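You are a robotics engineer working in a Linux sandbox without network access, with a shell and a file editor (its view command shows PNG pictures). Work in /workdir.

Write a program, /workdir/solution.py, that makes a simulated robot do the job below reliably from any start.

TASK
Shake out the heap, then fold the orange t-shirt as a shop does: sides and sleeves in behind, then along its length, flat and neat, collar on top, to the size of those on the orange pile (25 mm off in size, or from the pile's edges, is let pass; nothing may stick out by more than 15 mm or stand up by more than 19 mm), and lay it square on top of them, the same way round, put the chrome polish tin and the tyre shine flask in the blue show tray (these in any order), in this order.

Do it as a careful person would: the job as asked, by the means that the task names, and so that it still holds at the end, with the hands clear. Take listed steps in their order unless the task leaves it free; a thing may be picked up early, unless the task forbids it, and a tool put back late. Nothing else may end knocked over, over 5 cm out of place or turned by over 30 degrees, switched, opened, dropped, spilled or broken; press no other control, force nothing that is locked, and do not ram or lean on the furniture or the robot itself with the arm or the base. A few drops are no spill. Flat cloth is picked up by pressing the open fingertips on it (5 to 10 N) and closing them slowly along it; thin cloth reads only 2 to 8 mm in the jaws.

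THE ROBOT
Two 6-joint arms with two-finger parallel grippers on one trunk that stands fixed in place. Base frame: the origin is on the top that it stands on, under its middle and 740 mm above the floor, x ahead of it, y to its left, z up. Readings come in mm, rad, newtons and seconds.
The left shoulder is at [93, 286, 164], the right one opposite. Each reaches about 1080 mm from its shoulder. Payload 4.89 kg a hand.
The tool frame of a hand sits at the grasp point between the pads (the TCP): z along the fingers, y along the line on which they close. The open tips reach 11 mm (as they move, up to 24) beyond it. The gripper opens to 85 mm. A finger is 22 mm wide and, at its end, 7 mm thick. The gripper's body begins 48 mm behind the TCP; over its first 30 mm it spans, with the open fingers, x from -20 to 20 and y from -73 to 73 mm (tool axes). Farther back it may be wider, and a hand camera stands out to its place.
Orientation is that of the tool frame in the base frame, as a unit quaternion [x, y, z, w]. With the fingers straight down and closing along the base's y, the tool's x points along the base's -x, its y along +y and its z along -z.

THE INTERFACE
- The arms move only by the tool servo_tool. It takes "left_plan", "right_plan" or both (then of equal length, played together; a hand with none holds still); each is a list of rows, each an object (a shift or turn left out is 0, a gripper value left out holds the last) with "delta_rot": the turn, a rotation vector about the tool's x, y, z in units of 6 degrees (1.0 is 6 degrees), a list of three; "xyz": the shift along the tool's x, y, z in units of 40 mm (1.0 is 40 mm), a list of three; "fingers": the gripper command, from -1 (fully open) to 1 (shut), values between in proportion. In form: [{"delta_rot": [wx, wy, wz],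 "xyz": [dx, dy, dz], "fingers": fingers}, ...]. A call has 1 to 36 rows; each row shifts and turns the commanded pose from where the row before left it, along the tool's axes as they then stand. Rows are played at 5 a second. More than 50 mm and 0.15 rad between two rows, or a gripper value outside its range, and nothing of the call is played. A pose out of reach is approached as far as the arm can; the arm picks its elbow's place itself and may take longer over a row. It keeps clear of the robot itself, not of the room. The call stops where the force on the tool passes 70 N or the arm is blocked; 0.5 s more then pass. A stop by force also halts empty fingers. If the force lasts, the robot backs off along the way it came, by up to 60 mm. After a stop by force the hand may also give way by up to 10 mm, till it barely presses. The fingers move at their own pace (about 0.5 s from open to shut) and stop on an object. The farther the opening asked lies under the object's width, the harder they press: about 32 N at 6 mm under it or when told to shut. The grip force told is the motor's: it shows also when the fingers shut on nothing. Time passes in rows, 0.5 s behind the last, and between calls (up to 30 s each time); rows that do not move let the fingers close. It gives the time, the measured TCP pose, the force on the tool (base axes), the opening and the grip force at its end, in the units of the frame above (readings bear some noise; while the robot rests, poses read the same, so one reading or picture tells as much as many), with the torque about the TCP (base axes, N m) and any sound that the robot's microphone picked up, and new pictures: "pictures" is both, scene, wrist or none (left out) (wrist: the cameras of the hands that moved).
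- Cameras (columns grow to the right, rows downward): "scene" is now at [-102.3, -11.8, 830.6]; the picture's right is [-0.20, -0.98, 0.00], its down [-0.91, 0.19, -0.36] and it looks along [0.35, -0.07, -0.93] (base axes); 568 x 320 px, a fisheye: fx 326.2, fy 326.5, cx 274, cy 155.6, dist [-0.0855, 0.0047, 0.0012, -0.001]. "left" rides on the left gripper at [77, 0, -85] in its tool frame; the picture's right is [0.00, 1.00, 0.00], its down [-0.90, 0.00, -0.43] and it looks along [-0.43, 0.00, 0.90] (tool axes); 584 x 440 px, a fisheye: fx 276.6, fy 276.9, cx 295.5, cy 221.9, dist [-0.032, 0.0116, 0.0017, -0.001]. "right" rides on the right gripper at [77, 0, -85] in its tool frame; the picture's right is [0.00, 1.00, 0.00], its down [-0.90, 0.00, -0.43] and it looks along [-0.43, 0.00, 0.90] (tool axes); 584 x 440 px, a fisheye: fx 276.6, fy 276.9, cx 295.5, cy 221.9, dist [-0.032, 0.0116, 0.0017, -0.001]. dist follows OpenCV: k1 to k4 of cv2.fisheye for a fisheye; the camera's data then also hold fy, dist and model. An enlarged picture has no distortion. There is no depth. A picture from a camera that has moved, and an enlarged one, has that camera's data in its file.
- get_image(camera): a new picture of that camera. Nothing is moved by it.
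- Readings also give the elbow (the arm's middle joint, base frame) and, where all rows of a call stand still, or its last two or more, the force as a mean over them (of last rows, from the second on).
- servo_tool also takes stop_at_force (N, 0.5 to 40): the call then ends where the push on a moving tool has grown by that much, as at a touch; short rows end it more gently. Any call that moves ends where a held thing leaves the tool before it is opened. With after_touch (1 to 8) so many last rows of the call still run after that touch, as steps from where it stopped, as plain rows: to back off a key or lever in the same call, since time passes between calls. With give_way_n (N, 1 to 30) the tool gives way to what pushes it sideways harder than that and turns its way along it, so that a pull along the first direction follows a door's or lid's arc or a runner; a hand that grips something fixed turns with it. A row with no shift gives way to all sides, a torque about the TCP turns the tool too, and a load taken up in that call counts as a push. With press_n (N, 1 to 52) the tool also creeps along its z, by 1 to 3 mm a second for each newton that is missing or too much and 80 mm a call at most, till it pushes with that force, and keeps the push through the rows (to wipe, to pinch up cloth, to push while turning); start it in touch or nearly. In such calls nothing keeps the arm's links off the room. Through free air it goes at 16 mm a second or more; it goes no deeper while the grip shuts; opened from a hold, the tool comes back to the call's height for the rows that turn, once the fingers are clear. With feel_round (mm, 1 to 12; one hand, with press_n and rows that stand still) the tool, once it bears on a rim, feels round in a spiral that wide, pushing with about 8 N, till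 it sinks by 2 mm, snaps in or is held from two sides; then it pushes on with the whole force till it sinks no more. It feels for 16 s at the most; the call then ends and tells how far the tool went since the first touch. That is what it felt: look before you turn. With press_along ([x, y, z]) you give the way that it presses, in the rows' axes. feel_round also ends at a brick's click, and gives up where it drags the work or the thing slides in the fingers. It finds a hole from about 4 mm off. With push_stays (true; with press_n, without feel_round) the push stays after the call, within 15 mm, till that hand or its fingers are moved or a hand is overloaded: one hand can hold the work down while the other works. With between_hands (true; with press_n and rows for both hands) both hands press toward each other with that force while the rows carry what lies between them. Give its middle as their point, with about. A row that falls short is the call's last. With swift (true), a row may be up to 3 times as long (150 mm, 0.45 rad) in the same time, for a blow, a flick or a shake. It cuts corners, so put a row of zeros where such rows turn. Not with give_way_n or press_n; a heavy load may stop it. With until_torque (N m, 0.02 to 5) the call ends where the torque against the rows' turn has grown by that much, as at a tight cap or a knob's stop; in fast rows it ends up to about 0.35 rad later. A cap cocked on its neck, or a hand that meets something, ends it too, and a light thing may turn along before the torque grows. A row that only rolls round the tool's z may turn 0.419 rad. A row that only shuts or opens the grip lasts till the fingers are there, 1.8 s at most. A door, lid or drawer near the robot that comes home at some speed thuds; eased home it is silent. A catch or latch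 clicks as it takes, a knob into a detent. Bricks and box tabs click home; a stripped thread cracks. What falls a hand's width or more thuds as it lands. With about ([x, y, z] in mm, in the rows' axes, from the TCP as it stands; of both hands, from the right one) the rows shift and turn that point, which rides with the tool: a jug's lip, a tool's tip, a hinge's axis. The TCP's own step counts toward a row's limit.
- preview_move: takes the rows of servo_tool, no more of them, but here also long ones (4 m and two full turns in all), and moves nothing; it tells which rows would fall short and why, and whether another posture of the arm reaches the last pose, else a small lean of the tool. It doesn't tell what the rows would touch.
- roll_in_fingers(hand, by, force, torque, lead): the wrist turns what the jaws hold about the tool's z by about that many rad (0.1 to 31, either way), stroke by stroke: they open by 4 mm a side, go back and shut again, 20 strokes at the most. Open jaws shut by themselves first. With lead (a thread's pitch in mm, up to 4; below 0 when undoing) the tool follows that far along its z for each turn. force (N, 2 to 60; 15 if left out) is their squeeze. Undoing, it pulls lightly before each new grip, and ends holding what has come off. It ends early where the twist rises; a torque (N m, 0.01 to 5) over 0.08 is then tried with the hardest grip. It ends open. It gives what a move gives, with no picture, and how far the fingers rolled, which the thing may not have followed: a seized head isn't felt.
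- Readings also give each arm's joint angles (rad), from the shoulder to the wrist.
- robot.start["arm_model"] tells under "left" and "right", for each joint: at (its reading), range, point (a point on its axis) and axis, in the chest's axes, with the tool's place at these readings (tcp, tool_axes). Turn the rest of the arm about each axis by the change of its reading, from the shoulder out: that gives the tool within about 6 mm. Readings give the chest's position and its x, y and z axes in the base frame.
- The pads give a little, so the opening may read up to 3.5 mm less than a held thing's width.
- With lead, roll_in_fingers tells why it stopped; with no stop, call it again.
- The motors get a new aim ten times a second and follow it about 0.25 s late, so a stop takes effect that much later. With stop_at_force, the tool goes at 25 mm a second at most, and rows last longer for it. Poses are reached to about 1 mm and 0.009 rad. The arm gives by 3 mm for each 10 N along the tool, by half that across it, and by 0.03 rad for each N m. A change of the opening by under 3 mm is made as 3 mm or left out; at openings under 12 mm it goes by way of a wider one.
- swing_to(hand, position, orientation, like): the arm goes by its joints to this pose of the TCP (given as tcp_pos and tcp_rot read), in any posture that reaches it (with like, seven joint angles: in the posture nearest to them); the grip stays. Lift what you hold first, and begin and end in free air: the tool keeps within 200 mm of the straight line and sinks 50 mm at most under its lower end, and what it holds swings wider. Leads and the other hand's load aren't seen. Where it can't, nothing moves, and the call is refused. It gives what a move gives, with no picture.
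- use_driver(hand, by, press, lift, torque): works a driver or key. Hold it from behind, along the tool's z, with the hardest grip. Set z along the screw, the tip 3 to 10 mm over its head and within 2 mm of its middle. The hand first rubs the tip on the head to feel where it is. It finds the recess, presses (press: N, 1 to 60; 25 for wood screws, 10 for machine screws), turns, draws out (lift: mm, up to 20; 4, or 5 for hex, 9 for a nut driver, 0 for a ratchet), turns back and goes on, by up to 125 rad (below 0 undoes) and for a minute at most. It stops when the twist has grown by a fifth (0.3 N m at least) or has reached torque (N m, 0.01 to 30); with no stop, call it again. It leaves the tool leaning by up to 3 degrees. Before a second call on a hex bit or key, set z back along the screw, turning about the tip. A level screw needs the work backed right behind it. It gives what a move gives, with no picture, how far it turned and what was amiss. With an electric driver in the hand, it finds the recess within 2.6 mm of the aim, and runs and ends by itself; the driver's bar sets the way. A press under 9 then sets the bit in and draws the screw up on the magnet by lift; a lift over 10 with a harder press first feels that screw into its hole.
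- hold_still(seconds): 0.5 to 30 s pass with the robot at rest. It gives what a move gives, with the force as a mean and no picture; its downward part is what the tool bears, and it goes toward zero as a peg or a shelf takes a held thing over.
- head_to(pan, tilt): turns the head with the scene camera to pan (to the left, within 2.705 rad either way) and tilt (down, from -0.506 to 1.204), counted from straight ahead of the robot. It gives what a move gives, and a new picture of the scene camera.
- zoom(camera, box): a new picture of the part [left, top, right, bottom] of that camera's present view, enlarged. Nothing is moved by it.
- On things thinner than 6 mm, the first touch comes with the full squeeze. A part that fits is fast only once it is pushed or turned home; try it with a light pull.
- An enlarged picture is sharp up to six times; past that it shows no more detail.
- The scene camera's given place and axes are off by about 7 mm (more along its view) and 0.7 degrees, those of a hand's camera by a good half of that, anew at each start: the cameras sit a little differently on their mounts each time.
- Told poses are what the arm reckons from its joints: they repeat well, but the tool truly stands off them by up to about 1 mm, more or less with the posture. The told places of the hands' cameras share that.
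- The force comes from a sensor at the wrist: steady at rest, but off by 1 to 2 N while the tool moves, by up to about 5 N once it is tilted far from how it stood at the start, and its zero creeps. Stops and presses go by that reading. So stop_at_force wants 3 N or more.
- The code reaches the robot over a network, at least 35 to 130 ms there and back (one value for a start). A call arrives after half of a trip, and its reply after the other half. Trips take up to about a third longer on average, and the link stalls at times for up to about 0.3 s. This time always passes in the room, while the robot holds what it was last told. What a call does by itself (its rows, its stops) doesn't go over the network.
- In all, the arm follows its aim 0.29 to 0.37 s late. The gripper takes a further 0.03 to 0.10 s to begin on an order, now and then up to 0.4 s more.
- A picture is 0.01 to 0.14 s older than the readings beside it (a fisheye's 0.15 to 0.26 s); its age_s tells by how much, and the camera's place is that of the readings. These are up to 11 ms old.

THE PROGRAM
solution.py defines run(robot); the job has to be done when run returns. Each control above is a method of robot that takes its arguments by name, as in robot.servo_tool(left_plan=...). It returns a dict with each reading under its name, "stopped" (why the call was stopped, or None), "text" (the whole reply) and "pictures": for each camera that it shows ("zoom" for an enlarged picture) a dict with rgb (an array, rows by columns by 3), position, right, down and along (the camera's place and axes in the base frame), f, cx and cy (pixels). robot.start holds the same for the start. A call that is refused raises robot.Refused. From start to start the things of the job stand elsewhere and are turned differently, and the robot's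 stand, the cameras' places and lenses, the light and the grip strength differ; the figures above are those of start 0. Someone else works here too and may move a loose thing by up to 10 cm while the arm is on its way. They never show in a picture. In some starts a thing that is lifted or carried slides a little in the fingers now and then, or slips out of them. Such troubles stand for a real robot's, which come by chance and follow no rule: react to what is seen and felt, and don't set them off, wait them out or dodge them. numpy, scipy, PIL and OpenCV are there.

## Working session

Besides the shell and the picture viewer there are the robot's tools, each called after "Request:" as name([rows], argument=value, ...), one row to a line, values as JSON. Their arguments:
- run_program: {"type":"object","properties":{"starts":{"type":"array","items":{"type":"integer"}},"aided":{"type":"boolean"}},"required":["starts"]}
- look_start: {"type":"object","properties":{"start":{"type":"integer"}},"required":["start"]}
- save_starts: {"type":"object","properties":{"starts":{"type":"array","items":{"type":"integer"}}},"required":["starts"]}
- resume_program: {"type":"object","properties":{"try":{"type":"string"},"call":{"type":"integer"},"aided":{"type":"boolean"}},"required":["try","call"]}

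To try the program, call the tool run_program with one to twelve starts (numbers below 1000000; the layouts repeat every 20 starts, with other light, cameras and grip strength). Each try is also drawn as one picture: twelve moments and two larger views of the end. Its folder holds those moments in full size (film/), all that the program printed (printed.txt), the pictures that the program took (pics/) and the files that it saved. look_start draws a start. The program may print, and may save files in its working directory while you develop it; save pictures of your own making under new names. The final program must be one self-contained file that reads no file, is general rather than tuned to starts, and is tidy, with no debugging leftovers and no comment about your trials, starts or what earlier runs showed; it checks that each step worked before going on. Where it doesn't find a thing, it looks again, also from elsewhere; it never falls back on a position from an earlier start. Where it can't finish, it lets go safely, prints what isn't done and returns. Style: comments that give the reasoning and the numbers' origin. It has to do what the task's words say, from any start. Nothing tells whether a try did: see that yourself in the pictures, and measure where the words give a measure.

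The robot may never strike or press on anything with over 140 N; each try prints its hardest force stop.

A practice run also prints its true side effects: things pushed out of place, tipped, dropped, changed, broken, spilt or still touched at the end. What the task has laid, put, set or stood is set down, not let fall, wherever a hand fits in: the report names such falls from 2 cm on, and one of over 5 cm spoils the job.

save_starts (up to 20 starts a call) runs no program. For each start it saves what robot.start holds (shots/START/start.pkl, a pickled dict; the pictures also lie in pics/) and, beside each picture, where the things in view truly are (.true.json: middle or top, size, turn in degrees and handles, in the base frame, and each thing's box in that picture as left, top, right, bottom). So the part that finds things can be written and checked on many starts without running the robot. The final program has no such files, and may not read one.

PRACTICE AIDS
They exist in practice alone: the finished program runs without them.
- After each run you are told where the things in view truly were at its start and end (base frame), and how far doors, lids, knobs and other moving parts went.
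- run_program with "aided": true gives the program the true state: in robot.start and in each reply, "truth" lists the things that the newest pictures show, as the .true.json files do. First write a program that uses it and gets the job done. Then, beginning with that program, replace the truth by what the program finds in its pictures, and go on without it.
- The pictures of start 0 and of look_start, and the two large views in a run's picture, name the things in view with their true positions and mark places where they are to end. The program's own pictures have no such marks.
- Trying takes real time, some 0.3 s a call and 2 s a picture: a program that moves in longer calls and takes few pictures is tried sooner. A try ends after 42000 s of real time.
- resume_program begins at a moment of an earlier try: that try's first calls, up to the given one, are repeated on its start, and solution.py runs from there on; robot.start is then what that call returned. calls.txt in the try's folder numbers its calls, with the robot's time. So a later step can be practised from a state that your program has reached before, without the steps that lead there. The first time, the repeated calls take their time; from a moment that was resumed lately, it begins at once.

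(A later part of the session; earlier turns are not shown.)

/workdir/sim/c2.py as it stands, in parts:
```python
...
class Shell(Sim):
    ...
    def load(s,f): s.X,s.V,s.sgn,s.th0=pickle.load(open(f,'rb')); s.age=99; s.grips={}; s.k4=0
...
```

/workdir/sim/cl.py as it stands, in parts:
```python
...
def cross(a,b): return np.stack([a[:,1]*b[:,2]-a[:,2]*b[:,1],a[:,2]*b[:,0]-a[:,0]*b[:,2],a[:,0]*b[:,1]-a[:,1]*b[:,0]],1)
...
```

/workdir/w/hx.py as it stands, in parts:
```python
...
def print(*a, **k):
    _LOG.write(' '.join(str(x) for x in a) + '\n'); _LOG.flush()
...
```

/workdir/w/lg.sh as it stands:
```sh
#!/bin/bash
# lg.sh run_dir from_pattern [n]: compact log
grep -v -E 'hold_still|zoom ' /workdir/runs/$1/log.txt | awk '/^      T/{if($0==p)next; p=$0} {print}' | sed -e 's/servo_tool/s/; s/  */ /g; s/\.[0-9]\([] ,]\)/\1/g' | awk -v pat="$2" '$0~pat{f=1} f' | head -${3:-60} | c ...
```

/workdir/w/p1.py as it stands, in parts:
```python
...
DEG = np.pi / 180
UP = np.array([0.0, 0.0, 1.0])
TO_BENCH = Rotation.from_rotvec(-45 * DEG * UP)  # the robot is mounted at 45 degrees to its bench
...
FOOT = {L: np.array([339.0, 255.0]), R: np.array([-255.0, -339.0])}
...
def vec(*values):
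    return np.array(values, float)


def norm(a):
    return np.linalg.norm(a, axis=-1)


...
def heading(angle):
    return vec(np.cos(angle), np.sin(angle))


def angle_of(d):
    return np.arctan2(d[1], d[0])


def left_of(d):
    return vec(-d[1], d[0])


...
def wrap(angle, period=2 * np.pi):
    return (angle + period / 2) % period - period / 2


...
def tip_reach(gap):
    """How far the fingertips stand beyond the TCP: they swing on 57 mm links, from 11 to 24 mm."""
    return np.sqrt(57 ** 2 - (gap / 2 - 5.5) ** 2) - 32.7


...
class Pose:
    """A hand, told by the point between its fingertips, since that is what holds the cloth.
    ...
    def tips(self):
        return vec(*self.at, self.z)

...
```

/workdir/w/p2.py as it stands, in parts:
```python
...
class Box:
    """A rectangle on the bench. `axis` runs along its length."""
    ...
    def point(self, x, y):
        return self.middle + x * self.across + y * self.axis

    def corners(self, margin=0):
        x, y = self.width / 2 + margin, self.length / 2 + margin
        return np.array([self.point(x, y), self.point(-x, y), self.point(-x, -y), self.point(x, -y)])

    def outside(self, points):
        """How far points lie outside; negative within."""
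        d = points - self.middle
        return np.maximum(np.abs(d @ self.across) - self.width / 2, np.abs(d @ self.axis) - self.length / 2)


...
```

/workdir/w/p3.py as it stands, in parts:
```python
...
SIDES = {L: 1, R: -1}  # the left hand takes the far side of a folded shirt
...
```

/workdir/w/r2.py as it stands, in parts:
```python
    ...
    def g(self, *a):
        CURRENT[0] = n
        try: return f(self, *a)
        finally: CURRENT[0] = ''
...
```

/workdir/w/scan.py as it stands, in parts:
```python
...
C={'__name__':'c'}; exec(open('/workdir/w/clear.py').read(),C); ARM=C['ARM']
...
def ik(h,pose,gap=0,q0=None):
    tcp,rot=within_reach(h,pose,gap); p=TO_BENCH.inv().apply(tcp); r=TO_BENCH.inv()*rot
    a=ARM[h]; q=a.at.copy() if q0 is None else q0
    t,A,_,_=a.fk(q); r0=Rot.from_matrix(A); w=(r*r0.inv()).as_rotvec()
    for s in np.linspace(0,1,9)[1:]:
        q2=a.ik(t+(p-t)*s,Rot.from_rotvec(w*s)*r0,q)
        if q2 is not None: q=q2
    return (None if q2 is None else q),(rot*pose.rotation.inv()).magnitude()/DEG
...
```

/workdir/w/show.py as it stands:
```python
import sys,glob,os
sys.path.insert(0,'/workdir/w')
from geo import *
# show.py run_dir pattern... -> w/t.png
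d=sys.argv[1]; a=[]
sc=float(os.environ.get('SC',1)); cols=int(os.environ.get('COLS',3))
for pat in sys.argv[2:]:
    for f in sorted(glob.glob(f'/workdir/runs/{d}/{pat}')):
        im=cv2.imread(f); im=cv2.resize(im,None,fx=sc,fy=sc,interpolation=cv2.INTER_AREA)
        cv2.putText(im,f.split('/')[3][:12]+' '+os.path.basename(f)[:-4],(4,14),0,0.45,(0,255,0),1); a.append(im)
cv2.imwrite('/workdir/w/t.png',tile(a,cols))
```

```bash
cd /workdir; python3 w/clear.py | head -40; bash w/lg.sh 013_start10 '== fold_hem' 90
```

```text
010_start16 71 176 upper grip BAD
010_start16 75 99 upper w2 BAD
010_start6 103 61 upper grip 
010_start6 115 67 upper grip 
010_start6 118 55 upper grip 
011_start0 41 52 w2 w2 
011_start0 62 37 upper w1 BAD
011_start0 63 50 upper w1 
011_start0 64 61 upper w1 BAD
011_start0 100 49 upper grip 
011_start16 34 59 w2 w2 
011_start16 109 72 upper grip 
011_start17 41 67 w2 w2 
011_start17 57 136 upper w2 BAD
011_start17 58 102 upper w1 BAD
011_start17 59 55 upper w1 BAD
011_start17 60 52 upper w1 BAD
011_start17 61 55 upper w1 
011_start17 62 59 upper w1 BAD
011_start18 41 66 w2 w2 
011_start18 62 56 upper w1 
011_start18 63 64 upper w1 BAD
011_start3 41 51 w2 w2 BAD
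011_start3 42 48 w2 w2 BAD
011_start3 43 47 w2 w2 BAD
011_start3 44 47 w2 w2 BAD
011_start3 45 47 w2 w2 BAD
011_start3 46 33 w1 w2 BAD
011_start3 100 49 upper grip 
011_start6 34 60 w2 w2 
011_start6 88 63 upper grip 
011_start6 100 69 upper grip 
011_start6 103 51 upper grip 
011_start6 109 39 upper grip 
011_start6 112 68 upper grip 
011_start6 115 58 upper grip 
011_start6 118 58 upper grip 
== fold_hem (Blob(Box([ 518 -131] -0.3deg 289x682) area 184992 fill 0.94), Box([ 516 -126] -0.9deg 280x673)) min 32.4
 53 s 10 wall 56 t=105 | L [ 608 -457 56] y179 l6 w54 g0 F[ 0 -0 0] | R [ 412 -467 57] y-1 l6 w54 g0 F[-0 -0 0] 
 54 s 2 wall 22 t=107 | L [ 609 -458 3] y179 l6 w54 g0 F[1 0 2] | R [ 413 -467. 3] y-1 l6 w54 g0 F[-1 -0 6] 
 T [[559, -455, 27], [451, -467, 23], [571, 41, 30], [482, 38, 5]] [502, 194, 2] 0.54 38.0
 55 s 7 wall 215 t=114 | L [ 609 -434. 3] y179 l26 w4 g29 F[ 0 -1 2] | R [ 413 -441 4] y0 l27 w4 g4 F[ 0 -2 3] 
 T [[550, -450, 32], [453, -464, 20], [571, 40, 30], [482, 36, 5]] [503, 193, 2] 0.53 40.0
 56 s 7 wall 68 t=116 | L [ 604 -669 163. ] y178 l18 w4 g29 F[ 0. 1 -0] | R [ 410 -676 164] y0 l14 w3 g30 F[-1 0 -0] 
 T [[535, -649, 172], [454, -676, 191], [576, -252, 30], [485, -256, 5]] [508, -100, 2] 0.47 191.0
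 T [[535, -649, 173], [454, -675, 191], [576, -252, 30], [485, -256, 5]] [508, -100, 2] 0.47 191.0
 58 s 19 wall 142 t=121 | L [ 615 -151 94] y179 l30 w35 g0 F[-0 1 -0] | R [ 417 -137 93] y0 l31 w35 g0 F[-0 0 -0] 
 T [[564, -166, 6], [461, -127, 7], [576, -249, 26], [485, -256, 5]] [508, -99, 2] 0.29 43.0
== find_shirt () min 40.9
 59 s 11 wall 5 t=125 | L [ 458 -130 619] y0 l0 w84 g0 F[ 0 0 -0] | R [ 61 -481 389] y45 l0 w84 g0 F[-0 0 -0] 
 62 s 4 wall 2 t=128 | L [ 540 -274 440] y0 l0 w84 g0 F[0 0 0] | R [ 58 -479 389] y45 l0 w84 g0 F[-0 -0 -0] 
 -> find_shirt Blob(Box([ 528 -263] -0.7deg 294x357) area 94923 fill 0.90)
print None collar [array([510. , -85]), array([0., 1.])] chosen turn_packet
as_folded Box([ 523 -261] 1.1deg 279x359) 8.247049201598998
 66 s 3 wall 1 t=131 | L [ 539 -340 419] y0 l0 w84 g0 F[0 0 0] | R [ 59 -479 390] y45 l0 w84 g0 F[-1 -0 -0] 
 69 s 3 wall 1 t=135 | L [ 540. -210 420] y0 l0 w84 g0 F[ 0 -0 -0] | R [ 60 -480 390] y45 l0 w84 g0 F[-0 0 -0] 
== turn_packet (Box([ 523 -261] 1.1deg 279x359)) min 41.2
== slide_shirt (((<<run_path>.Pose object at 0x7f3f30035d30>, <<run_path>.Pose object at 0x7f3f30035f60>, <<run_path>.Pose object at 0x7f3f30036190>, <<run_path>.Pose object at 0x7f3f30036270>, <<run_path>.Pose object at 0x7f3f300
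 72 s 8 wall 40 t=139 | L [ 519 -194 12] y-84 l10 w0 g23 F[-0 0 0] | R [ 530 -365 10] y95 l9 w0 g24 F[-0 -0 0] 
 T [[564, -166, 6], [462, -127, 7], [574, -249, 26], [485, -256, 5]] [508, -99, 2] 0.29 42.0
 73 s 3 wall 41 t=140 | L [ 518 -195 7] y-84 l10 w0 g23 F[-0 1 2] | R [ 530 -364 5] y95 l9 w0 g23 F[-0 -1. 7] 
 T [[564, -166, 5], [462, -127, 7], [573, -250, 26], [485, -256, 5]] [508, -99, 2] 0.29 42.0
 74 s 15 wall 157 t=144 | L [ 555 -253 6. ] y-178 l9 w0 g23 F[ 0 2 10] | R [ 385 -258 6] y1 l9 w0 g24 F[-0 -2 9] 
 T [[584, -297, 6], [623, -197, 7], [500, -305, 26], [494, -217, 5]] [651, -242, 2] 0.28 40.0
 75 s 2 wall 34 t=145 | L [ 555 -254 66] y-178 l10 w0 g23 F[ 0 0 -0] | R [ 384 -257 66. ] y1 l9 w0 g24 F[-0 -0 -0] 
 T [[584, -297, 6], [623, -196, 7], [500, -306, 26], [494, -217, 5]] [651, -241, 2] 0.28 40.0
== find_shirt () min 45.7
 76 s 11 wall 2 t=148 | L [ 459 -130 619] y0 l0 w85 g0 F[ 0 0 -0] | R [ 60. -479. 389] y44 l0 w85 g0 F[-0 -0 -0] 
 79 s 4 wall 1 t=151 | L [ 493 -256 439] y0 l0 w85 g0 F[0 0 0. ] | R [ 59 -480. 390] y44 l0 w85 g0 F[-0 -0 -0] 
 -> find_shirt Blob(Box([ 484 -258] 89.4deg 286x354) area 93611 fill 0.92)
print None collar [array([ 662, -244]), array([ 1., -0.])] chosen turn_packet
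as_folded Box([ 486 -255] -89.3deg 275x355) 6.619037818127367
== turn_packet (Box([ 486 -255] -89.3deg 275x355)) min 45.9
== slide_shirt (((<<run_path>.Pose object at 0x7f3f30035a90>, <<run_path>.Pose object at 0x7f3f30035780>, <<run_path>.Pose object at 0x7f3f30035cc0>, <<run_path>.Pose object at 0x7f3f300362e0>, <<run_path>.Pose object at 0x7f3f300
 83 s 8 wall 16 t=154 | L [ 462 -172 13] y-84 l10 w0 g22 F[-0 0 0] | R [ 474 -340 11] y95 l9 w0 g24 F[-0 -0 2] 
 T [[583, -296, 6], [622, -197, 7], [499, -308, 23], [494, -217, 5]] [651, -241, 2] 0.28 40.0
 84 s 3 wall 46 t=156 | L [ 462 -173 9] y-84 l10 w0 g22 F[-0 1 5] | R [ 474 -340 9] y95 l9 w0 g24 F[-0 -0 5] 
 T [[583, -296, 6], [622, -197, 7], [498, -308, 23], [494, -217, 5]] [651, -241, 2] 0.28 40.0
 85 s 14 wall 134 t=159 | L [ 555 -250 8] y-178 l10 w0 g23 F[-0 -1 9] | R [ 384 -255 9] y1 l10 w0 g24 F[ 0 -3 8] 
 T [[426, -367, 6], [528, -410, 6], [416, -280, 22], [509, -283, 5]] [482, -436, 2] 0.28 40.0
 86 s 2 wall 35 t=160 | L [ 554 -249. 66. ] y-178 l10 w0 g23 F[ 0 0 -0] | R [ 384 -253 66] y1 l10 w0 g24 F[-0 -0 -0] 
 T [[426, -367, 6], [528, -410, 6], [417, -281, 25], [508, -282, 5]] [482, -435, 2] 0.28 39.0
== find_shirt () min 49.8
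 87 s 11 wall 5 t=163 | L [ 462 -129 621] y0 l0 w85 g0 F[ 0 0 -0] | R [ 59 -479 389] y44 l0 w85 g0 F[-0 -0 -0] 
 90 s 4 wall 1 t=166 | L [ 488 -262 439] y0 l0 w85 g0 F[0 0 0] | R [ 59 -479 389] y45 l0 w85 g0 F[-0 -0 -0] 
 -> find_shirt Blob(Box([ 466 -271] -2.1deg 288x356) area 94585 fill 0.92)
print None collar [array([ 477. , -448]), array([-0, -1. ])] chosen stack
as_folded Box([ 469 -273] -180.5deg 279x356) 5.865752593456648
 94 s 3 wall 1 t=169 | L [ 487 -326 420] y0 l0 w85 g0 F[ 0 0 -0] | R [ 59 -480 389] y45 l0 w85 g0 F[-0 0 -0] 
 97 s 3 wall 1 t=171 | L [ 487 -195 419] y0 l0 w85 g0 F[ 0 0 -0] | R [ 60 -479 390] y44 l0 w85 g0 F[-0 -0 -0] 
== stack (Blob(Box([ 466 -271] -2.1deg 288x356) area 94585 fill 0.92), Box([ 469 -273] -180.5deg 279x356)) min 50.0
== find_pile ([845 -3]) min 50.0
100 s 6 wall 1 t=175 | L [862 -3 439] y0 l0 w85 g0 F[ 0 0 -0] | R [ 59 -480 390] y45 l0 w85 g0 F[-0 -0 -0] 
 -> find_pile Box([846 -4. ] -5.6deg 286x372)
== slide_pile (Box([806 -5] 10.8deg 286x372)) min 50.1
103 s 5 wall 1 t=177 | L [1034 93 80] y-5 l0 w85 g0 F[0 0 0] 
104 s 16 wall 4 t=181 | L [959 140 90. ] y10 l0 w85 g0 F[ 0. 0 -0] 
== find_pile ([806 -5]) min 50.2
105 s 5 wall 1 t=183 | L [823 -5 440] y0 l0 w85 g0 F[ 0 0 -0] | R [ 59 -480 390] y45 l0 w85 g0 F[-0 -0 -0] 
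 -> find_pile Box([792 2] 5.7deg 286x372)
108 s 8 wall 1 t=187 | L [ 589 -388 62] y89 l9 w78 g0 F[ 0 -0 0] | R [ 344 -386 59] y-90 l9 w78 g0 F[-0 -0 0. ] 
109 s 2 wall 12 t=188 | L [ 591 -389 7. ] y89 l9 w78 g0 F[0 1 3] | R [ 345 -387. 8] y-90 l9 w78 g1 F[-0 0 4] 
110 s 6 wall 244 t=195 | L [ 558 -389 5] y89 l27 w8 g16 F[ 0 -0 6] | R [ 378 -387 6] y-90 l27 w7 g14 F[-0 -0 5] 
 T [[433, -366, 6], [520, -409, 7], [419, -282, 25], [508, -281, 5]] [477, -435, 2] 0.26 47.0
111 get_image 0 wall 4 
112 get_image 0 wall 3 
113 s 15 wall 137 t=199 | L [ 557 -259 395] y0 l90 w7 g14 F[ 0 0 -1] | R [ 381 -257 395] y0 l89 w6 g9 F[ 0 -0 -0] 
 T [[444, -287, 344], [518, -266, 409], [428, -234, 274], [506, -262, 264]] [501, -320, 383] 0.07 436.0
 T [[444, -287, 345], [518, -267, 409], [429, -235, 274], [506, -263, 263]] [501, -321, 383] 0.07 435.0
115 s 15 wall 158 t=203 | L [ 723 -225. 398. ] y-93 l46 w7 g14 F[-0 0. -1] | R [ 545 -233. 398] y98 l47 w6 g9 F[ 0 -0. 0] 
 T [[624, -271, 361], [689, -206, 384], [610, -240, 261], [633, -269, 254]] [671, -233, 401] 0.09 435.0
117 s 17 wall 156 t=209 | L [870 124 68] y-78 l36 w7 g13 F[-0 -2 -0] | R [691 107 72] y90 l37 w4 g30 F[ 1 -1 0] 
 T [[775, 89, 53], [836, 144, 65], [769, -25, 44], [796, -33, 49]] [820, 125, 68] 0.25 113.0
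119 s 12 wall 67 t=213 | L [928 171 155] y-83 l17 w78 g0 F[ 0 -0 -0] | R [633 61 168] y95 l24 w78 g0 F[-0 -0 -0] 
 T [[776, 88, 51], [829, 142, 49], [770, -26, 44], [796, -33, 49]] [822, 126, 62] 0.26 92.0
== find_pile ([792 2], 54) min 63.6
121 s 8 wall 2 t=216 | L [809 3 439] y0 l0 w85 g0 F[ 0 0 -0] | R [ 61 -481 388] y45 l0 w84 g0 F[-0 -0 -0] 
 -> find_pile Box([801 1] 6.4deg 286x372)
124 s 3 wall 1 t=220 | L [808 -61 439] y0 l0 w85 g0 F[ 0 0 -0] | R [ 58 -480 389] y45 l0 w84 g0 F[-0 -0 -0] 
127 s 3 wall 1 t=223 | L [809 66 440] y0 l0 w85 g0 F[-0 0 -0] | R [ 59 -479 389] y44 l0 w84 g0 F[-0 -0 -0] 
== return_pile () min 63.7
== find_pile ([792 2], 49) min 63.7
130 s 3 wall 1 t=225 | L [809 2 440. ] y0 l0 w85 g0 F[ 0 0 -0] | R [ 59 -479 389] y45 l0 w84 g0 F[-0 0. -0] 
 -> find_pile Box([800 1] 6.9deg 286x372)
== slide_pile (Box([845 -3] -5.9deg 286x372)) min 63.8
133 s 5 wall 1 t=228 | L [612 60 81] y6 l19 w85 g0 F[0 0 0] 
134 s 16 wall 63 t=233 | L [677 93 88] y-6 l20 w85 g0 F[ 0. 1 -0] 
```

```bash
cd /workdir; for s in 1 7 3 16 9 10; do echo start $s; grep -A200 '== stack' runs/013_start$s/log.txt | grep -E '== stack|-> find_pile|== slide_pile|== return|reach' | cut -c1-150; grep 'truth folded\|truth white' runs/013_start$s/log.txt; done; python3 - <<'EOF'
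import pickle,numpy as np
exec(open('/workdir/w/p1.py').read()+open('/workdir/w/p2.py').read())
D=pickle.load(open('/workdir/w/layouts.pkl','rb'))
def tb(t): return Box(TO_BENCH.apply(t['centre'])[:2], left_of(heading(wrap((t['yaw'] - 45) * DEG, np.pi))), *t['size'][:2])
for n in sorted(D):
    d=D[n]; g=lambda k: tb(d[k]) if k in d else None
    b,t,p,tub,f=g('polish board'),g('blue show tray'),g('folded orange t-shirt'),g('white washing tub'),g('tyre shine flask')
    print(n,'board %.0f'%b.corners()[:,0].max(),'tray %.0f'%(t.corners()[:,0].max() if t else 0),'flask',f.middle.round(),'pile',p and (p.middle.round(),round(angle_of(p.axis)/DEG-90)),'tub',tub and (tub.corners()[:,0].min().round(),tub.corners()[:,1].max().round()))
EOF
```

```text
start 1
== stack (Blob(Box([ 496.3 -273.2] -1.9deg 283x364) area 92499 fill 0.89), Box([ 500.6 -276.3] -179.5deg 270x365)) min 42.6
  -> find_pile Box([923.6   4.2] 14.0deg 286x372)
== slide_pile (Box([826.6 -20.1] 14.0deg 286x372)) min 42.7
  -> find_pile Box([827.3 -24.1] 15.9deg 286x372)
  -> find_pile Box([840.1 -31.2] 17.2deg 286x372)
== return_pile () min 56.7
  -> find_pile Box([841.  -31.4] 17.2deg 286x372)
== slide_pile (Box([924.1   3.6] 14.2deg 286x372)) min 56.8
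  -> find_pile Box([927.9   1.1] 14.0deg 286x372)
   truth folded orange t-shirt Box([921.4   3.5] 14.0deg 286x372) max u 1105
   truth folded orange t-shirt Box([914.3   9.2] 14.0deg 286x372) max u 1098
   truth white washing tub Box([1001.3 -362. ] 0.0deg 290x220) max u 1146
start 7
== stack (Blob(Box([ 546.1 -269. ] -2.4deg 291x368) area 96853 fill 0.90), Box([ 549.5 -271.4] -180.3deg 279x370)) min 41.5
  -> find_pile Box([952.3 -23.6] 4.4deg 286x372)
== slide_pile (Box([833.3 -39.1] 10.5deg 286x372)) min 41.6
  -> find_pile Box([839.9 -46.8] 14.0deg 286x372)
  -> find_pile Box([842.5 -53.6] 14.6deg 286x372)
== return_pile () min 56.7
  -> find_pile Box([844.2 -52.8] 14.0deg 286x372)
== slide_pile (Box([952.8 -23.6] 4.8deg 286x372)) min 56.7
  -> find_pile Box([952.4 -28.1] 6.2deg 286x372)
   truth folded orange t-shirt Box([946.8 -23.3] 4.0deg 286x372) max u 1102
   truth folded orange t-shirt Box([943.3 -18.4] 5.0deg 286x372) max u 1102
   truth white washing tub Box([ 994.9 -350. ] 0.0deg 290x220) max u 1140
start 3
== stack (Blob(Box([ 563.3 -164.9] 0.6deg 310x369) area 102244 fill 0.89), Box([ 558.5 -166.5] -180.1deg 295x368)) min 48.0
  -> find_pile Box([941.9  71.2] -0.6deg 286x372)
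== slide_pile (Box([823.3  53.3] 17.8deg 286x372)) min 48.1
  -> find_pile Box([823.6  51.5] 19.7deg 286x372)
  -> find_pile Box([847.   60.9] 24.0deg 286x372)
== return_pile () min 62.2
  -> find_pile Box([848.   60.7] 24.0deg 286x372)
== slide_pile (Box([942.3  69.8] 0.0deg 286x372)) min 62.2
  -> find_pile Box([963.2  76.6] 4.5deg 286x372)
== slide_pile (Box([942.3  69.8] 0.0deg 286x372)) min 63.2
  -> find_pile Box([955.4  74.6] 3.9deg 286x372)
== slide_pile (Box([942.3  69.8] 0.0deg 286x372)) min 64.2
   truth folded orange t-shirt Box([941.2  70. ] -1.0deg 286x372) max u 1087
   truth folded orange t-shirt Box([931.3  71.4] 0.0deg 286x372) max u 1074
   truth white washing tub Box([1002.  -275.1] 0.0deg 290x220) max u 1147
start 16
== stack (Blob(Box([ 485.8 -271. ] -1.6deg 295x357) area 93494 fill 0.89), Box([ 487.5 -271.1] -180.0deg 277x353)) min 42.4
  -> find_pile Box([865.1  -9.1] 4.1deg 286x372)
== slide_pile (Box([825.6 -15.4] 14.3deg 286x372)) min 42.5
  -> find_pile Box([818.6 -14.9] 15.4deg 286x372)
  -> find_pile Box([815.5 -22.5] 24.0deg 286x372)
== return_pile () min 57.0
  -> find_pile Box([815.8 -22.6] 24.2deg 286x372)
== slide_pile (Box([865.6  -9.9] 4.4deg 286x372)) min 57.1
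  -> find_pile Box([854.4  -4.8] 14.3deg 286x372)
   truth folded orange t-shirt Box([866.2  -9.2] 4.0deg 286x372) max u 1022
   truth folded orange t-shirt Box([859.1   0.7] 5.0deg 286x372) max u 1018
   truth white washing tub Box([ 926.3 -363.5] 2.0deg 290x220) max u 1075
start 9
== stack (Blob(Box([ 518.5 -273.1] -2.1deg 289x367) area 96329 fill 0.91), Box([ 523.3 -276.3] -179.3deg 277x369)) min 40.6
  -> find_pile Box([961.6   3.8] 6.8deg 286x372)
== slide_pile (Box([828.8 -20.2] 13.7deg 286x372)) min 40.7
  -> find_pile Box([831.8 -26.4] 16.3deg 286x372)
  -> find_pile Box([835.4 -32.8] 18.4deg 286x372)
== return_pile () min 55.9
  -> find_pile Box([840.9 -33.1] 16.5deg 286x372)
== slide_pile (Box([961.6   3.2] 7.0deg 286x372)) min 56.0
  -> find_pile Box([965.    3.2] 8.7deg 286x372)
   truth folded orange t-shirt Box([958.8   4.2] 7.0deg 286x372) max u 1123
   truth folded orange t-shirt Box([953.2  11.3] 9.0deg 286x372) max u 1124
   truth white washing tub Box([ 944.7 -369.1] -1.0deg 290x220) max u 1092
start 10
== stack (Blob(Box([ 466.8 -271.3] -2.1deg 288x356) area 94585 fill 0.92), Box([ 469.5 -273.4] -180.5deg 279x356)) min 50.0
  -> find_pile Box([846.1  -4. ] -5.6deg 286x372)
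== slide_pile (Box([806.2  -5.8] 10.8deg 286x372)) min 50.1
  -> find_pile Box([792.7   2.6] 5.7deg 286x372)
  -> find_pile Box([801.3   1.8] 6.4deg 286x372)
== return_pile () min 63.7
  -> find_pile Box([800.6   1.9] 6.9deg 286x372)
== slide_pile (Box([845.1  -3.9] -5.9deg 286x372)) min 63.8
  -> find_pile Box([850.6  -0.1] -3.2deg 286x372)
   truth folded orange t-shirt Box([843.6  -3.5] -6.0deg 286x372) max u 1005
   truth folded orange t-shirt Box([841.5   2.8] -4.0deg 286x372) max u 997
   truth white washing tub Box([ 884.6 -361.3] -4.0deg 290x220) max u 1037
0 board 180 tray 259 flask [  60. -364.] pile (array([850.,  21.]), 0) tub (np.float64(789.0), np.float64(-199.0))
1 board 273 tray 267 flask [ 147. -414.] pile (array([921.,   4.]), 14) tub (np.float64(856.0), np.float64(-252.0))
2 board 253 tray 282 flask [ 192. -418.] pile (array([902., -16.]), -10) tub None
3 board 336 tray 247 flask [ 205. -307.] pile (array([941.,  70.]), -1) tub (np.float64(857.0), np.float64(-165.0))
4 board 235 tray 0 flask [ 171. -348.] pile None tub None
5 board 270 tray 258 flask [ 133. -380.] pile (array([903., -25.]), -1) tub (np.float64(818.0), np.float64(-248.0))
6 board 209 tray 303 flask [ 156. -337.] pile (array([952.,  -4.]), 0) tub (np.float64(805.0), np.float64(-246.0))
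7 board 319 tray 284 flask [ 264. -409.] pile (array([947., -23.]), 4) tub (np.float64(850.0), np.float64(-240.0))
8 board 280 tray 0 flask [ 175. -404.] pile (array([893.,   1.]), 3) tub None
9 board 276 tray 295 flask [ 220. -346.] pile (array([959.,   4.]), 7) tub (np.float64(798.0), np.float64(-257.0))
10 board 238 tray 0 flask [ 100. -414.] pile (array([844.,  -4.]), -6) tub None
11 board 334 tray 328 flask [ 204. -379.] pile (array([917., -26.]), -2) tub (np.float64(802.0), np.float64(-254.0))
12 board 238 tray 0 flask [ 198. -361.] pile (array([882.,  -9.]), -9) tub None
13 board 239 tray 305 flask [ 185. -391.] pile (array([917.,  -2.]), -7) tub (np.float64(850.0), np.float64(-240.0))
14 board 262 tray 0 flask [ 126. -420.] pile None tub None
15 board 224 tray 319 flask [ 165. -334.] pile None tub None
16 board 199 tray 266 flask [ 156. -345.] pile (array([866.,  -9.]), 4) tub (np.float64(778.0), np.float64(-248.0))
17 board 241 tray 186 flask [ 110. -383.] pile (array([815., -23.]), -6) tub (np.float64(749.0), np.float64(-240.0))
18 board 337 tray 284 flask [ 203. -313.] pile (array([916.,  -4.]), -17) tub (np.float64(845.0), np.float64(-257.0))
19 board 230 tray 0 flask [ 171. -311.] pile (array([896., -13.]), -7) tub None
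```

```bash
cd /workdir; cat > w/opt.py <<'EOF'
exec(open('/workdir/w/scan.py').read().split("if __name__")[0])
LAY={0:(-445,259,60,850,21,0),1:(-495,273,147,921,4,14),2:(-495,282,192,902,-16,-10),3:(-395,336,205,941,70,-1),5:(-495,270,133,903,-25,-1),6:(-495,303,156,952,-4,0),7:(-495,319,264,947,-23,4),9:(-495,295,220,959,4,7),10:(-495,238,100,844,-4,-6),11:(-495,334,204,917,-26,-2),13:(-495,305,185,917,-2,-7),16:(-495,266,156,866,-9,4),17:(-495,241,110,815,-23,-6),18:(-495,337,203,916,-4,-17)}
for mode in (228,165):
  print('mode',mode)
  for n,(e,te,fl,pu,pv,py) in LAY.items():
    packet=Box(vec(te+mode,e+220),heading(-90*DEG),282,365); pile=Box(vec(pu,pv),heading((90+py)*DEG),286,372)
    def parts(g):
        a,b=(g.point(-105,y)-FOOT[R] for y in(-190,95))
        rim=np.array([g.point(-143,y) for y in np.linspace(-186,186,20)])
        return norm(a),norm(b),angle_of(b)/DEG,packet.outside(rim).min()
    def cost(g):
        a,b,t,c=parts(g); return max(a-980,0)+max(b-980,0)+17*max(t-22,0)+10*max(15-c,0)+0.05*norm(g.middle-pile.middle)
    start=angle_of(pile.axis)
    goals=[Box(pile.middle+tr*left_of(heading(start+tu/2)),heading(start+tu),286,372) for tr in range(15,260,5) for tu in np.linspace(0,90*tr/127**2,13) if start+tu<125*DEG]
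    g=min(goals,key=cost); out=''
    for y,z,back in [(-190,330,0),(95,55,0),(95,55,10)]:
        q={};ex={}
        for h,side in SIDES.items(): q[h],ex[h]=ik(h,Pose(g.point(side*105,y),z,angle_of(g.across)-np.pi*(h==L),(-back*g.axis-side*7*g.across)*DEG))
        out+=' | '+('IKFAIL' if q[L] is None or q[R] is None else '%.0f'%C['clearance'](q[L],q[R])[0])+' ex %.0f'%ex[R]
    print(n,g.middle.round(),round(angle_of(g.axis)/DEG-90),np.round(parts(g)),out)
EOF
python3 w/opt.py
```

```text
mode 228
0 [776.   9.] 18 [999. 989.  24.  15.]  | 177 ex 33 | 73 ex 13 | 31 ex 14
1 [790. -29.] 14 [994. 994.  22.  16.]  | 175 ex 31 | 99 ex 14 | 57 ex 16
2 [797. -23.] 18 [1016.  996.   22.   16.]  | 180 ex 37 | 104 ex 14 | 62 ex 16
3 [857.  55.] 22 [1099. 1075.   24.   16.]  | 206 ex 71 | 67 ex 39 | 23 ex 42
5 [788. -35.] 11 [982. 996.  22.  15.]  | 173 ex 29 | 99 ex 14 | 57 ex 17
6 [818. -21.] 14 [1024. 1023.   22.   15.]  | 183 ex 39 | 100 ex 21 | 59 ex 23
7 [842. -30.] 4 [1012. 1062.   22.   15.]  | 176 ex 36 | 101 ex 34 | IKFAIL ex 40
9 [812. -25.] 15 [1020. 1014.   22.   17.]  | 182 ex 38 | 102 ex 19 | 61 ex 21
10 [755. -15.] 20 [983. 955.  23.  18.]  | 172 ex 29 | 95 ex 5 | 53 ex 6
11 [852. -32.] 12 [1048. 1055.   21.   15.]  | 184 ex 46 | 114 ex 31 | 74 ex 35
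13 [813. -15.] 21 [1043. 1008.   22.   16.]  | 187 ex 45 | 107 ex 17 | 65 ex 18
16 [783. -25.] 18 [1000.  982.   22.   15.]  | 176 ex 33 | 102 ex 11 | 60 ex 12
17 [760. -26.] 12 [956. 973.  23.  16.]  | 166 ex 23 | 86 ex 9 | 44 ex 12
18 [710.  59.] -17 [ 846. 1033.   30.   15.]  | 121 ex 4 | IKFAIL ex 26 | IKFAIL ex 35
mode 165
0 [729. -11.] 30 [994. 918.  23.  16.]  | 173 ex 32 | 107 ex 0 | 63 ex 0
1 [758. -44.] 19 [977. 951.  22.  34.]  | 171 ex 28 | 114 ex 4 | 73 ex 5
2 [738. -38.] 25 [983. 924.  22.  17.]  | 171 ex 29 | 120 ex 0 | 78 ex 0
3 [798.  48.] 18 [1027. 1025.   26.   17.]  | 184 ex 40 | 47 ex 22 | 4 ex 24
5 [760. -47.] 18 [978. 952.  22.  39.]  | 171 ex 28 | 117 ex 4 | 76 ex 5
6 [765. -37.] 20 [991. 957.  22.  18.]  | 174 ex 31 | 115 ex 5 | 73 ex 6
7 [779. -48.] 13 [978. 979.  22.  17.]  | 171 ex 28 | 110 ex 10 | 70 ex 12
9 [764. -39.] 18 [980. 959.  22.  23.]  | 171 ex 28 | 109 ex 6 | 69 ex 7
10 [707. -35.] 31 [975. 887.  22.  25.]  | 169 ex 28 | 120 ex 0 | 77 ex 0
11 [792. -36.] 11 [986. 999.  22.  18.]  | 174 ex 30 | 101 ex 15 | 59 ex 18
13 [754. -26.] 24 [994. 945.  22.  16.]  | 175 ex 32 | 111 ex 3 | 70 ex 3
16 [731. -46.] 26 [979. 912.  21.  18.]  | 171 ex 29 | 123 ex 0 | 83 ex 0
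17 [712. -43.] 28 [965. 894.  22.  24.]  | 167 ex 26 | 120 ex 0 | 77 ex 0
18 [781. -11.] 23 [1018.  978.   23.   17.]  | 180 ex 37 | 101 ex 10 | 59 ex 10
```

```bash
cd /workdir; python3 - <<'EOF'
import pickle,numpy as np
exec(open('/workdir/w/p1.py').read())
np.set_printoptions(precision=2,suppress=True)
for s in (1,7,3,16,9,10):
    log=pickle.load(open(f'/workdir/runs/013_start{s}/log.pkl','rb')); prev=None
    for n,name,_,o in log:
        if name!='servo_tool': continue
        for h in (L,R):
            z=o[h+'_tcp_pos'][2]; g=o[h+'_grip_width']
            if prev and z<35 and g>40 and prev[h+'_tcp_pos'][2]>z+30 and abs(prev[h+'_grip_width']-g)<3:
                r=Rotation.from_quat(o[h+'_tcp_rot']); dF=np.array(o[h+'_contact_force'])-prev[h+'_contact_force']; dM=np.array(o[h+'_moment'])-prev[h+'_moment']
                along=r.apply(UP); tips=np.array(o[h+'_tcp_pos'])+tip_reach(min(g,85))*along
                y=r.apply([0,1,0]); low=-np.sign(y[2])
                # place of the load along the closing axis, + = lower finger
                M=dM*1000-np.cross(tip_reach(min(g,85))*along,dF); arm=(M@np.cross(y,UP))/max(dF[2],.1)*low
                print(s,n,h,'gap %.0f z %.1f lean %.0f'%(g,tips[2],np.degrees(np.arcsin(abs(y[2])))),'dF',dF,'dM',dM,'arm %.0f of %.0f'%(arm,g/2+3.5))
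        prev=o
EOF
```

```text
1 16 left gap 70 z 1.6 lean 0 dF [-0.2  0.4  0.9] dM [-0.05 -0.03  0.  ] arm 71 of 39
1 22 right gap 60 z -0.3 lean 0 dF [0. 0. 0.] dM [-0.01  0.    0.  ] arm -0 of 34
1 30 left gap 45 z 2.3 lean 0 dF [-0.4 -0.8  2.6] dM [-0.03  0.    0.01] arm -2 of 26
1 30 right gap 45 z 1.3 lean 0 dF [0.2 0.1 1. ] dM [ 0.   -0.01  0.02] arm 2 of 26
1 40 left gap 45 z 4.2 lean 0 dF [0.2 0.4 0.5] dM [-0.07  0.02  0.02] arm -116 of 26
1 40 right gap 45 z 2.4 lean 0 dF [-0.5 -0.2  3.1] dM [ 0.04 -0.03  0.01] arm 19 of 26
1 54 left gap 54 z 3.1 lean 6 dF [1.  1.1 1.5] dM [-0.13  0.15  0.03] arm -2 of 31
1 54 right gap 54 z 3.3 lean 7 dF [-1.4 -0.7  3.5] dM [-0.08 -0.01 -0.04] arm 23 of 31
1 109 left gap 70 z 7.2 lean 11 dF [-0.6 -0.7  2.6] dM [0.14 0.07 0.04] arm 28 of 38
1 109 right gap 71 z 7.2 lean 11 dF [-1.2 -1.   3.7] dM [ 0.01  0.13 -0.02] arm 19 of 39
1 170 right gap 85 z 22.2 lean 0 dF [0.3 0.3 0.1] dM [-0.03  0.03  0.  ] arm -469 of 46
1 180 right gap 85 z 21.7 lean 0 dF [ 0.1 -0.1  0.5] dM [-0.01  0.    0.  ] arm -0 of 46
1 190 right gap 85 z 21.7 lean 0 dF [ 1.1 -0.4 -0.9] dM [ 0.04  0.17 -0.01] arm 973 of 46
1 200 right gap 85 z 22.3 lean 0 dF [-0.1 -0.2  0.1] dM [ 0.04 -0.01 -0.01] arm 377 of 46
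1 203 right gap 50 z 13.6 lean 0 dF [-0.2  0.3  1.6] dM [ 0.   -0.06  0.01] arm -26 of 29
7 16 left gap 70 z 2.2 lean 0 dF [0.3 0.1 1.6] dM [-0.02 -0.01  0.  ] arm -14 of 39
7 22 right gap 60 z 2.1 lean 0 dF [-0.4 -0.4  3.5] dM [-0.04  0.14  0.02] arm -37 of 34
7 30 left gap 45 z 2.7 lean 0 dF [-0.6 -1.1  4.6] dM [-0.03  0.07  0.  ] arm 12 of 26
7 30 right gap 45 z 1.3 lean 0 dF [-0.2  0.1  0.1] dM [-0.04 -0.01  0.01] arm 197 of 26
7 40 left gap 45 z 3.2 lean 0 dF [-0.3  0.1  1.8] dM [ 0.01 -0.03  0.01] arm -19 of 26
7 40 right gap 45 z 3.0 lean 0 dF [-0.5 -0.4  3.9] dM [ 0.09 -0.06  0.02] arm -31 of 26
7 54 left gap 54 z 3.8 lean 6 dF [-1.4  0.9  3.8] dM [-0.19 -0.1  -0.01] arm 65 of 30
7 54 right gap 54 z 4.4 lean 7 dF [-1.4 -0.8  3.3] dM [-0.05 -0.01 -0.01] arm 18 of 31
7 109 left gap 70 z 7.4 lean 10 dF [-0.2 -0.5  2.1] dM [0.07 0.06 0.  ] arm 9 of 39
7 109 right gap 71 z 7.8 lean 10 dF [-0.9 -0.8  6.4] dM [-0.16  0.21  0.  ] arm 40 of 39
7 170 right gap 85 z 22.8 lean 0 dF [ 0.4 -0.1  0.3] dM [ 0.02  0.03 -0.02] arm 69 of 46
7 173 right gap 51 z 12.9 lean 0 dF [0.  0.3 1.6] dM [-0.05  0.   -0.02] arm -16 of 29
3 16 left gap 70 z 1.6 lean 0 dF [-0.6  0.7  0.5] dM [-0.13 -0.07 -0.01] arm -322 of 39
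3 22 right gap 60 z 1.7 lean 0 dF [0.2 0.3 0.4] dM [-0.06  0.03  0.  ] arm 158 of 34
3 30 left gap 45 z 2.2 lean 0 dF [-1.4 -0.2  4.8] dM [-0.07  0.   -0.02] arm 0 of 26
3 30 right gap 45 z 1.6 lean 0 dF [-0.6 -0.1  0.2] dM [ 0.   -0.07 -0.01] arm -301 of 26
3 40 left gap 45 z 5.4 lean 0 dF [0.1 0.1 2.1] dM [-0.01  0.01  0.02] arm -8 of 26
3 40 right gap 45 z 2.4 lean 0 dF [-1.6  0.1  4.2] dM [ 0.11 -0.1   0.02] arm -41 of 26
3 62 left gap 54 z 3.0 lean 7 dF [-0.3 -0.9  1. ] dM [0.13 0.04 0.  ] arm -127 of 31
3 62 right gap 55 z 4.4 lean 7 dF [-1.6 -0.7  5.4] dM [-0.16 -0.04 -0.04] arm 31 of 31
3 117 left gap 62 z 6.6 lean 11 dF [ 0.1 -0.4  2.3] dM [ 0.12  0.07 -0.04] arm 20 of 34
3 117 right gap 62 z 7.9 lean 12 dF [-0.1 -0.3  3.6] dM [-0.18  0.15  0.01] arm 66 of 35
3 185 right gap 85 z 23.1 lean 0 dF [ 0.7 -0.3 -0.4] dM [0.03 0.11 0.  ] arm 594 of 46
3 188 right gap 51 z 13.4 lean 0 dF [-0.6  0.3  2.1] dM [-0.06 -0.06  0.01] arm -2 of 29
16 16 left gap 70 z 1.8 lean 0 dF [-1.1 -0.2  2.3] dM [ 0.06 -0.06  0.01] arm -16 of 39
16 23 right gap 60 z 1.3 lean 0 dF [ 0.1  0.1 -0.5] dM [-0.02  0.    0.  ] arm 131 of 34
16 31 left gap 45 z 2.3 lean 0 dF [-1.   0.5  2.6] dM [-0.11 -0.03  0.  ] arm 5 of 26
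16 31 right gap 45 z 1.9 lean 0 dF [-0.3  0.1  2.2] dM [ 0.   -0.03  0.  ] arm -11 of 26
16 41 left gap 45 z 3.9 lean 0 dF [ 0.3 -0.1 -0.7] dM [ 0.02  0.02 -0.01] arm 211 of 26
16 41 right gap 45 z 2.6 lean 0 dF [-0.9 -0.7  3.6] dM [ 0.14 -0.08  0.01] arm -50 of 26
16 55 left gap 54 z 3.4 lean 7 dF [-1.4 -0.7  4.7] dM [ 0.03 -0.06 -0.04] arm 8 of 31
16 55 right gap 55 z 4.1 lean 6 dF [-1.5 -1.1  5.2] dM [-0.16 -0.03 -0.04] arm 30 of 31
16 110 left gap 70 z 6.9 lean 10 dF [0.  0.5 3.6] dM [ 0.14 -0.03  0.02] arm 34 of 39
16 110 right gap 70 z 7.8 lean 10 dF [-0.8 -0.4  4.2] dM [-0.06  0.07 -0.02] arm 21 of 39
16 171 right gap 85 z 22.4 lean 0 dF [-0.3  0.3  0.3] dM [-0.04 -0.05  0.01] arm -120 of 46
16 174 right gap 51 z 12.6 lean 0 dF [-0.3 -0.1  1.9] dM [-0.03 -0.03  0.01] arm -12 of 29
9 16 left gap 70 z 1.8 lean 0 dF [ 0.1 -0.4  2. ] dM [0.11 0.07 0.02] arm -66 of 39
9 23 right gap 60 z 1.3 lean 0 dF [-0.3  0.7  0.1] dM [-0.09 -0.03  0.  ] arm 251 of 34
9 31 left gap 46 z 2.4 lean 0 dF [-0.6 -0.8  6. ] dM [ 0.06  0.09 -0.01] arm -9 of 26
9 31 right gap 45 z 1.7 lean 0 dF [ 0.  -0.3  1.4] dM [ 0.04  0.   -0.01] arm -23 of 26
9 41 left gap 45 z 3.9 lean 0 dF [-0.7  1.2  4.5] dM [-0.05 -0.08  0.  ] arm -9 of 26
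9 41 right gap 45 z 2.3 lean 0 dF [-0.5  0.1  2.6] dM [-0.03 -0.09 -0.01] arm -18 of 26
9 55 left gap 54 z 4.0 lean 7 dF [-0.6  1.3  1.8] dM [-0.03 -0.07  0.01] arm 56 of 30
9 55 right gap 54 z 3.4 lean 7 dF [-0.6 -0.6  3. ] dM [-0.04 -0.03 -0.02] arm 19 of 31
9 110 left gap 70 z 7.5 lean 10 dF [-0.8  0.9  3.9] dM [ 0.07 -0.11  0.  ] arm 34 of 39
9 110 right gap 70 z 7.0 lean 10 dF [0.5 0.8 1.8] dM [-0.12  0.11 -0.01] arm 100 of 39
9 171 right gap 85 z 21.7 lean 0 dF [ 0.  -0.4 -0.6] dM [ 0.03  0.02 -0.02] arm -84 of 46
9 174 right gap 50 z 12.2 lean 0 dF [0.8 0.3 1.4] dM [-0.05  0.12  0.02] arm -99 of 29
10 16 left gap 70 z 1.3 lean 0 dF [-0.2 -0.3  0.9] dM [ 0.01 -0.05  0.02] arm -4 of 39
10 22 right gap 60 z 1.1 lean 0 dF [ 0.  -0.1 -0.3] dM [ 0.   -0.01 -0.01] arm 95 of 34
10 30 left gap 46 z 2.6 lean 0 dF [-0.3 -0.4  3.9] dM [0.   0.06 0.03] arm 12 of 26
10 30 right gap 45 z 1.0 lean 0 dF [ 0.  -0.1  0.1] dM [0.03 0.   0.01] arm 228 of 26
10 40 left gap 46 z 2.1 lean 0 dF [-1.3  0.4  5.2] dM [ 0.1  -0.11 -0.02] arm -31 of 26
10 40 right gap 46 z 2.5 lean 0 dF [-0.3  0.2  4.9] dM [ 0.09 -0.05  0.01] arm -20 of 26
10 54 left gap 54 z 3.6 lean 6 dF [0.  1.  2.3] dM [-0.01 -0.07  0.  ] arm 33 of 31
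10 54 right gap 54 z 3.9 lean 6 dF [-0.8 -1.4  6.1] dM [-0.11 -0.14  0.  ] arm 29 of 31
10 109 left gap 79 z 7.0 lean 9 dF [-1.   0.9  3.1] dM [ 0.1  -0.04  0.07] arm 34 of 43
10 109 right gap 79 z 8.2 lean 10 dF [-1.   0.3  4.7] dM [-0.13  0.17 -0.03] arm 45 of 43
10 170 right gap 85 z 21.7 lean 0 dF [0.  0.2 0.4] dM [-0.02 -0.02  0.01] arm -14 of 46
10 173 right gap 51 z 13.9 lean 0 dF [-0.1  0.5  1.7] dM [-0.04 -0.04  0.03] arm 6 of 29
```

```bash
cd /workdir; SC=0.8 COLS=6 python3 w/show.py '013_*' 'v_01*' 'v_02*' 'v_03*'; bash w/lg.sh 013_start9 '== lay_face_down' 24
```

```text
== lay_face_down ([576 49], [ 437 -453], [0 0]) min 13.0
 30 s 8 wall 2 t=58 | L [574 51 57] y-120 l0 w45 g0 F[-0 0 0] | R [ 435 -452 55. ] y90 l0 w45 g0 F[-0 -0 0] 
 31 s 2 wall 19 t=59 | L [576 48 2] y-120 l0 w45 g0 F[-1 0 6] | R [ 437 -453 1] y90 l0 w45 g0 F[-0 -0 2] 
 T [[433, -462, 17], [450, -134, 2], [666, -262, 46], [367, 54, 1]] [733, 6, 19] 0.41 66.0
 32 s 5 wall 88 t=61 | L [576 48 2] y-120 l0 w3 g22 F[ 1 -0 6] | R [ 438 -453 1] y89 l0 w3 g26 F[ 1 -0 4. ] 
 T [[436, -463, 22], [450, -134, 2], [679, -259, 41], [391, 59, 1]] [713, 23, 22] 0 66.0
== far_fold_site () min 14.8
 -> far_fold_site ([ 730. -461.], [0. 1.])
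 33 s 18 wall 125 t=66 | L [341 143 383] y-90 l29 w3 g23 F[-0. -1. -1.] | R [ 382 -459 456. ] y89 l0 w3 g25 F[-0 0 -0] 
 T [[380, -469, 476], [390, -462, 36], [260, 56, 1], [325, 28, 224]] [334, 170, 260] 0.15 486.0
 T [[380, -469, 476], [392, -462, 36], [260, 56, 1], [321, 27, 225]] [334, 170, 260] 0.15 486.0
 35 s 21 wall 147 t=71 | L [729. 160 58] y-89 l0 w39 g0 F[-0 0 -0] | R [ 679 -450 65. ] y89 l8 w39 g0 F[ 0 -0 -0] 
 T [[667, -455, 23], [380, -454, 4], [282, 74, 1], [573, 42, 5]] [599, 204, 2] 0.77 37.0
== find_shirt () min 19.5
 36 s 7 wall 13 t=74 | L [ 461 -128 620] y0 l0 w85 g0 F[ 0 0 -0] | R [ 58 -478 386] y45 l0 w84 g0 F[ 0 -0. 0] 
 -> find_shirt Blob(Box([ 509 -122] 0.8deg 483x689) area 266332 fill 0.80)
print None collar [array([602, 218]), array([0., 1.])] chosen fold_side
as_folded Box([ 543 -118] 4.2deg 405x682) 64.2961264393619
== fold_side (Blob(Box([ 509 -122] 0.8deg 483x689) area 266332 fill 0.80), [ 747 -100], [-0. 1.], [265 18], [ 381. -458]) min 19.7
 40 s 6 wall 1 t=77 | L [282 33 61] y-103 l10 w45 g0 F[-0 -0 0] | R [ 389 -444 54. ] y90 l0 w44 g0 F[-0 -0 -0] 
 41 s 2 wall 13 t=78 | L [284 28 3] y-103 l9 w45 g0 F[0 1 4] | R [ 393 -444 2] y90 l0 w44 g0 F[-0 -0 2] 
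 42 s 5 wall 82 t=81 | L [284 27 3] y-103 l10 w3 g20 F[1 0 6] | R [ 392 -445 1] y90 l0 w3 g34 F[-0 -0 5] 
 T [[654, -453, 22], [391, -452, 3], [280, 71, 2], [564, 39, 5]] [588, 199, 2] 0.75 35.0
 43 s 17 wall 139 t=85 | L [622 25. 63] y-89 l25 w35 g0 F[-1 -1 0] | R [ 519. -443 66] y90 l22 w35 g0 F[-1 0 -0] 
```

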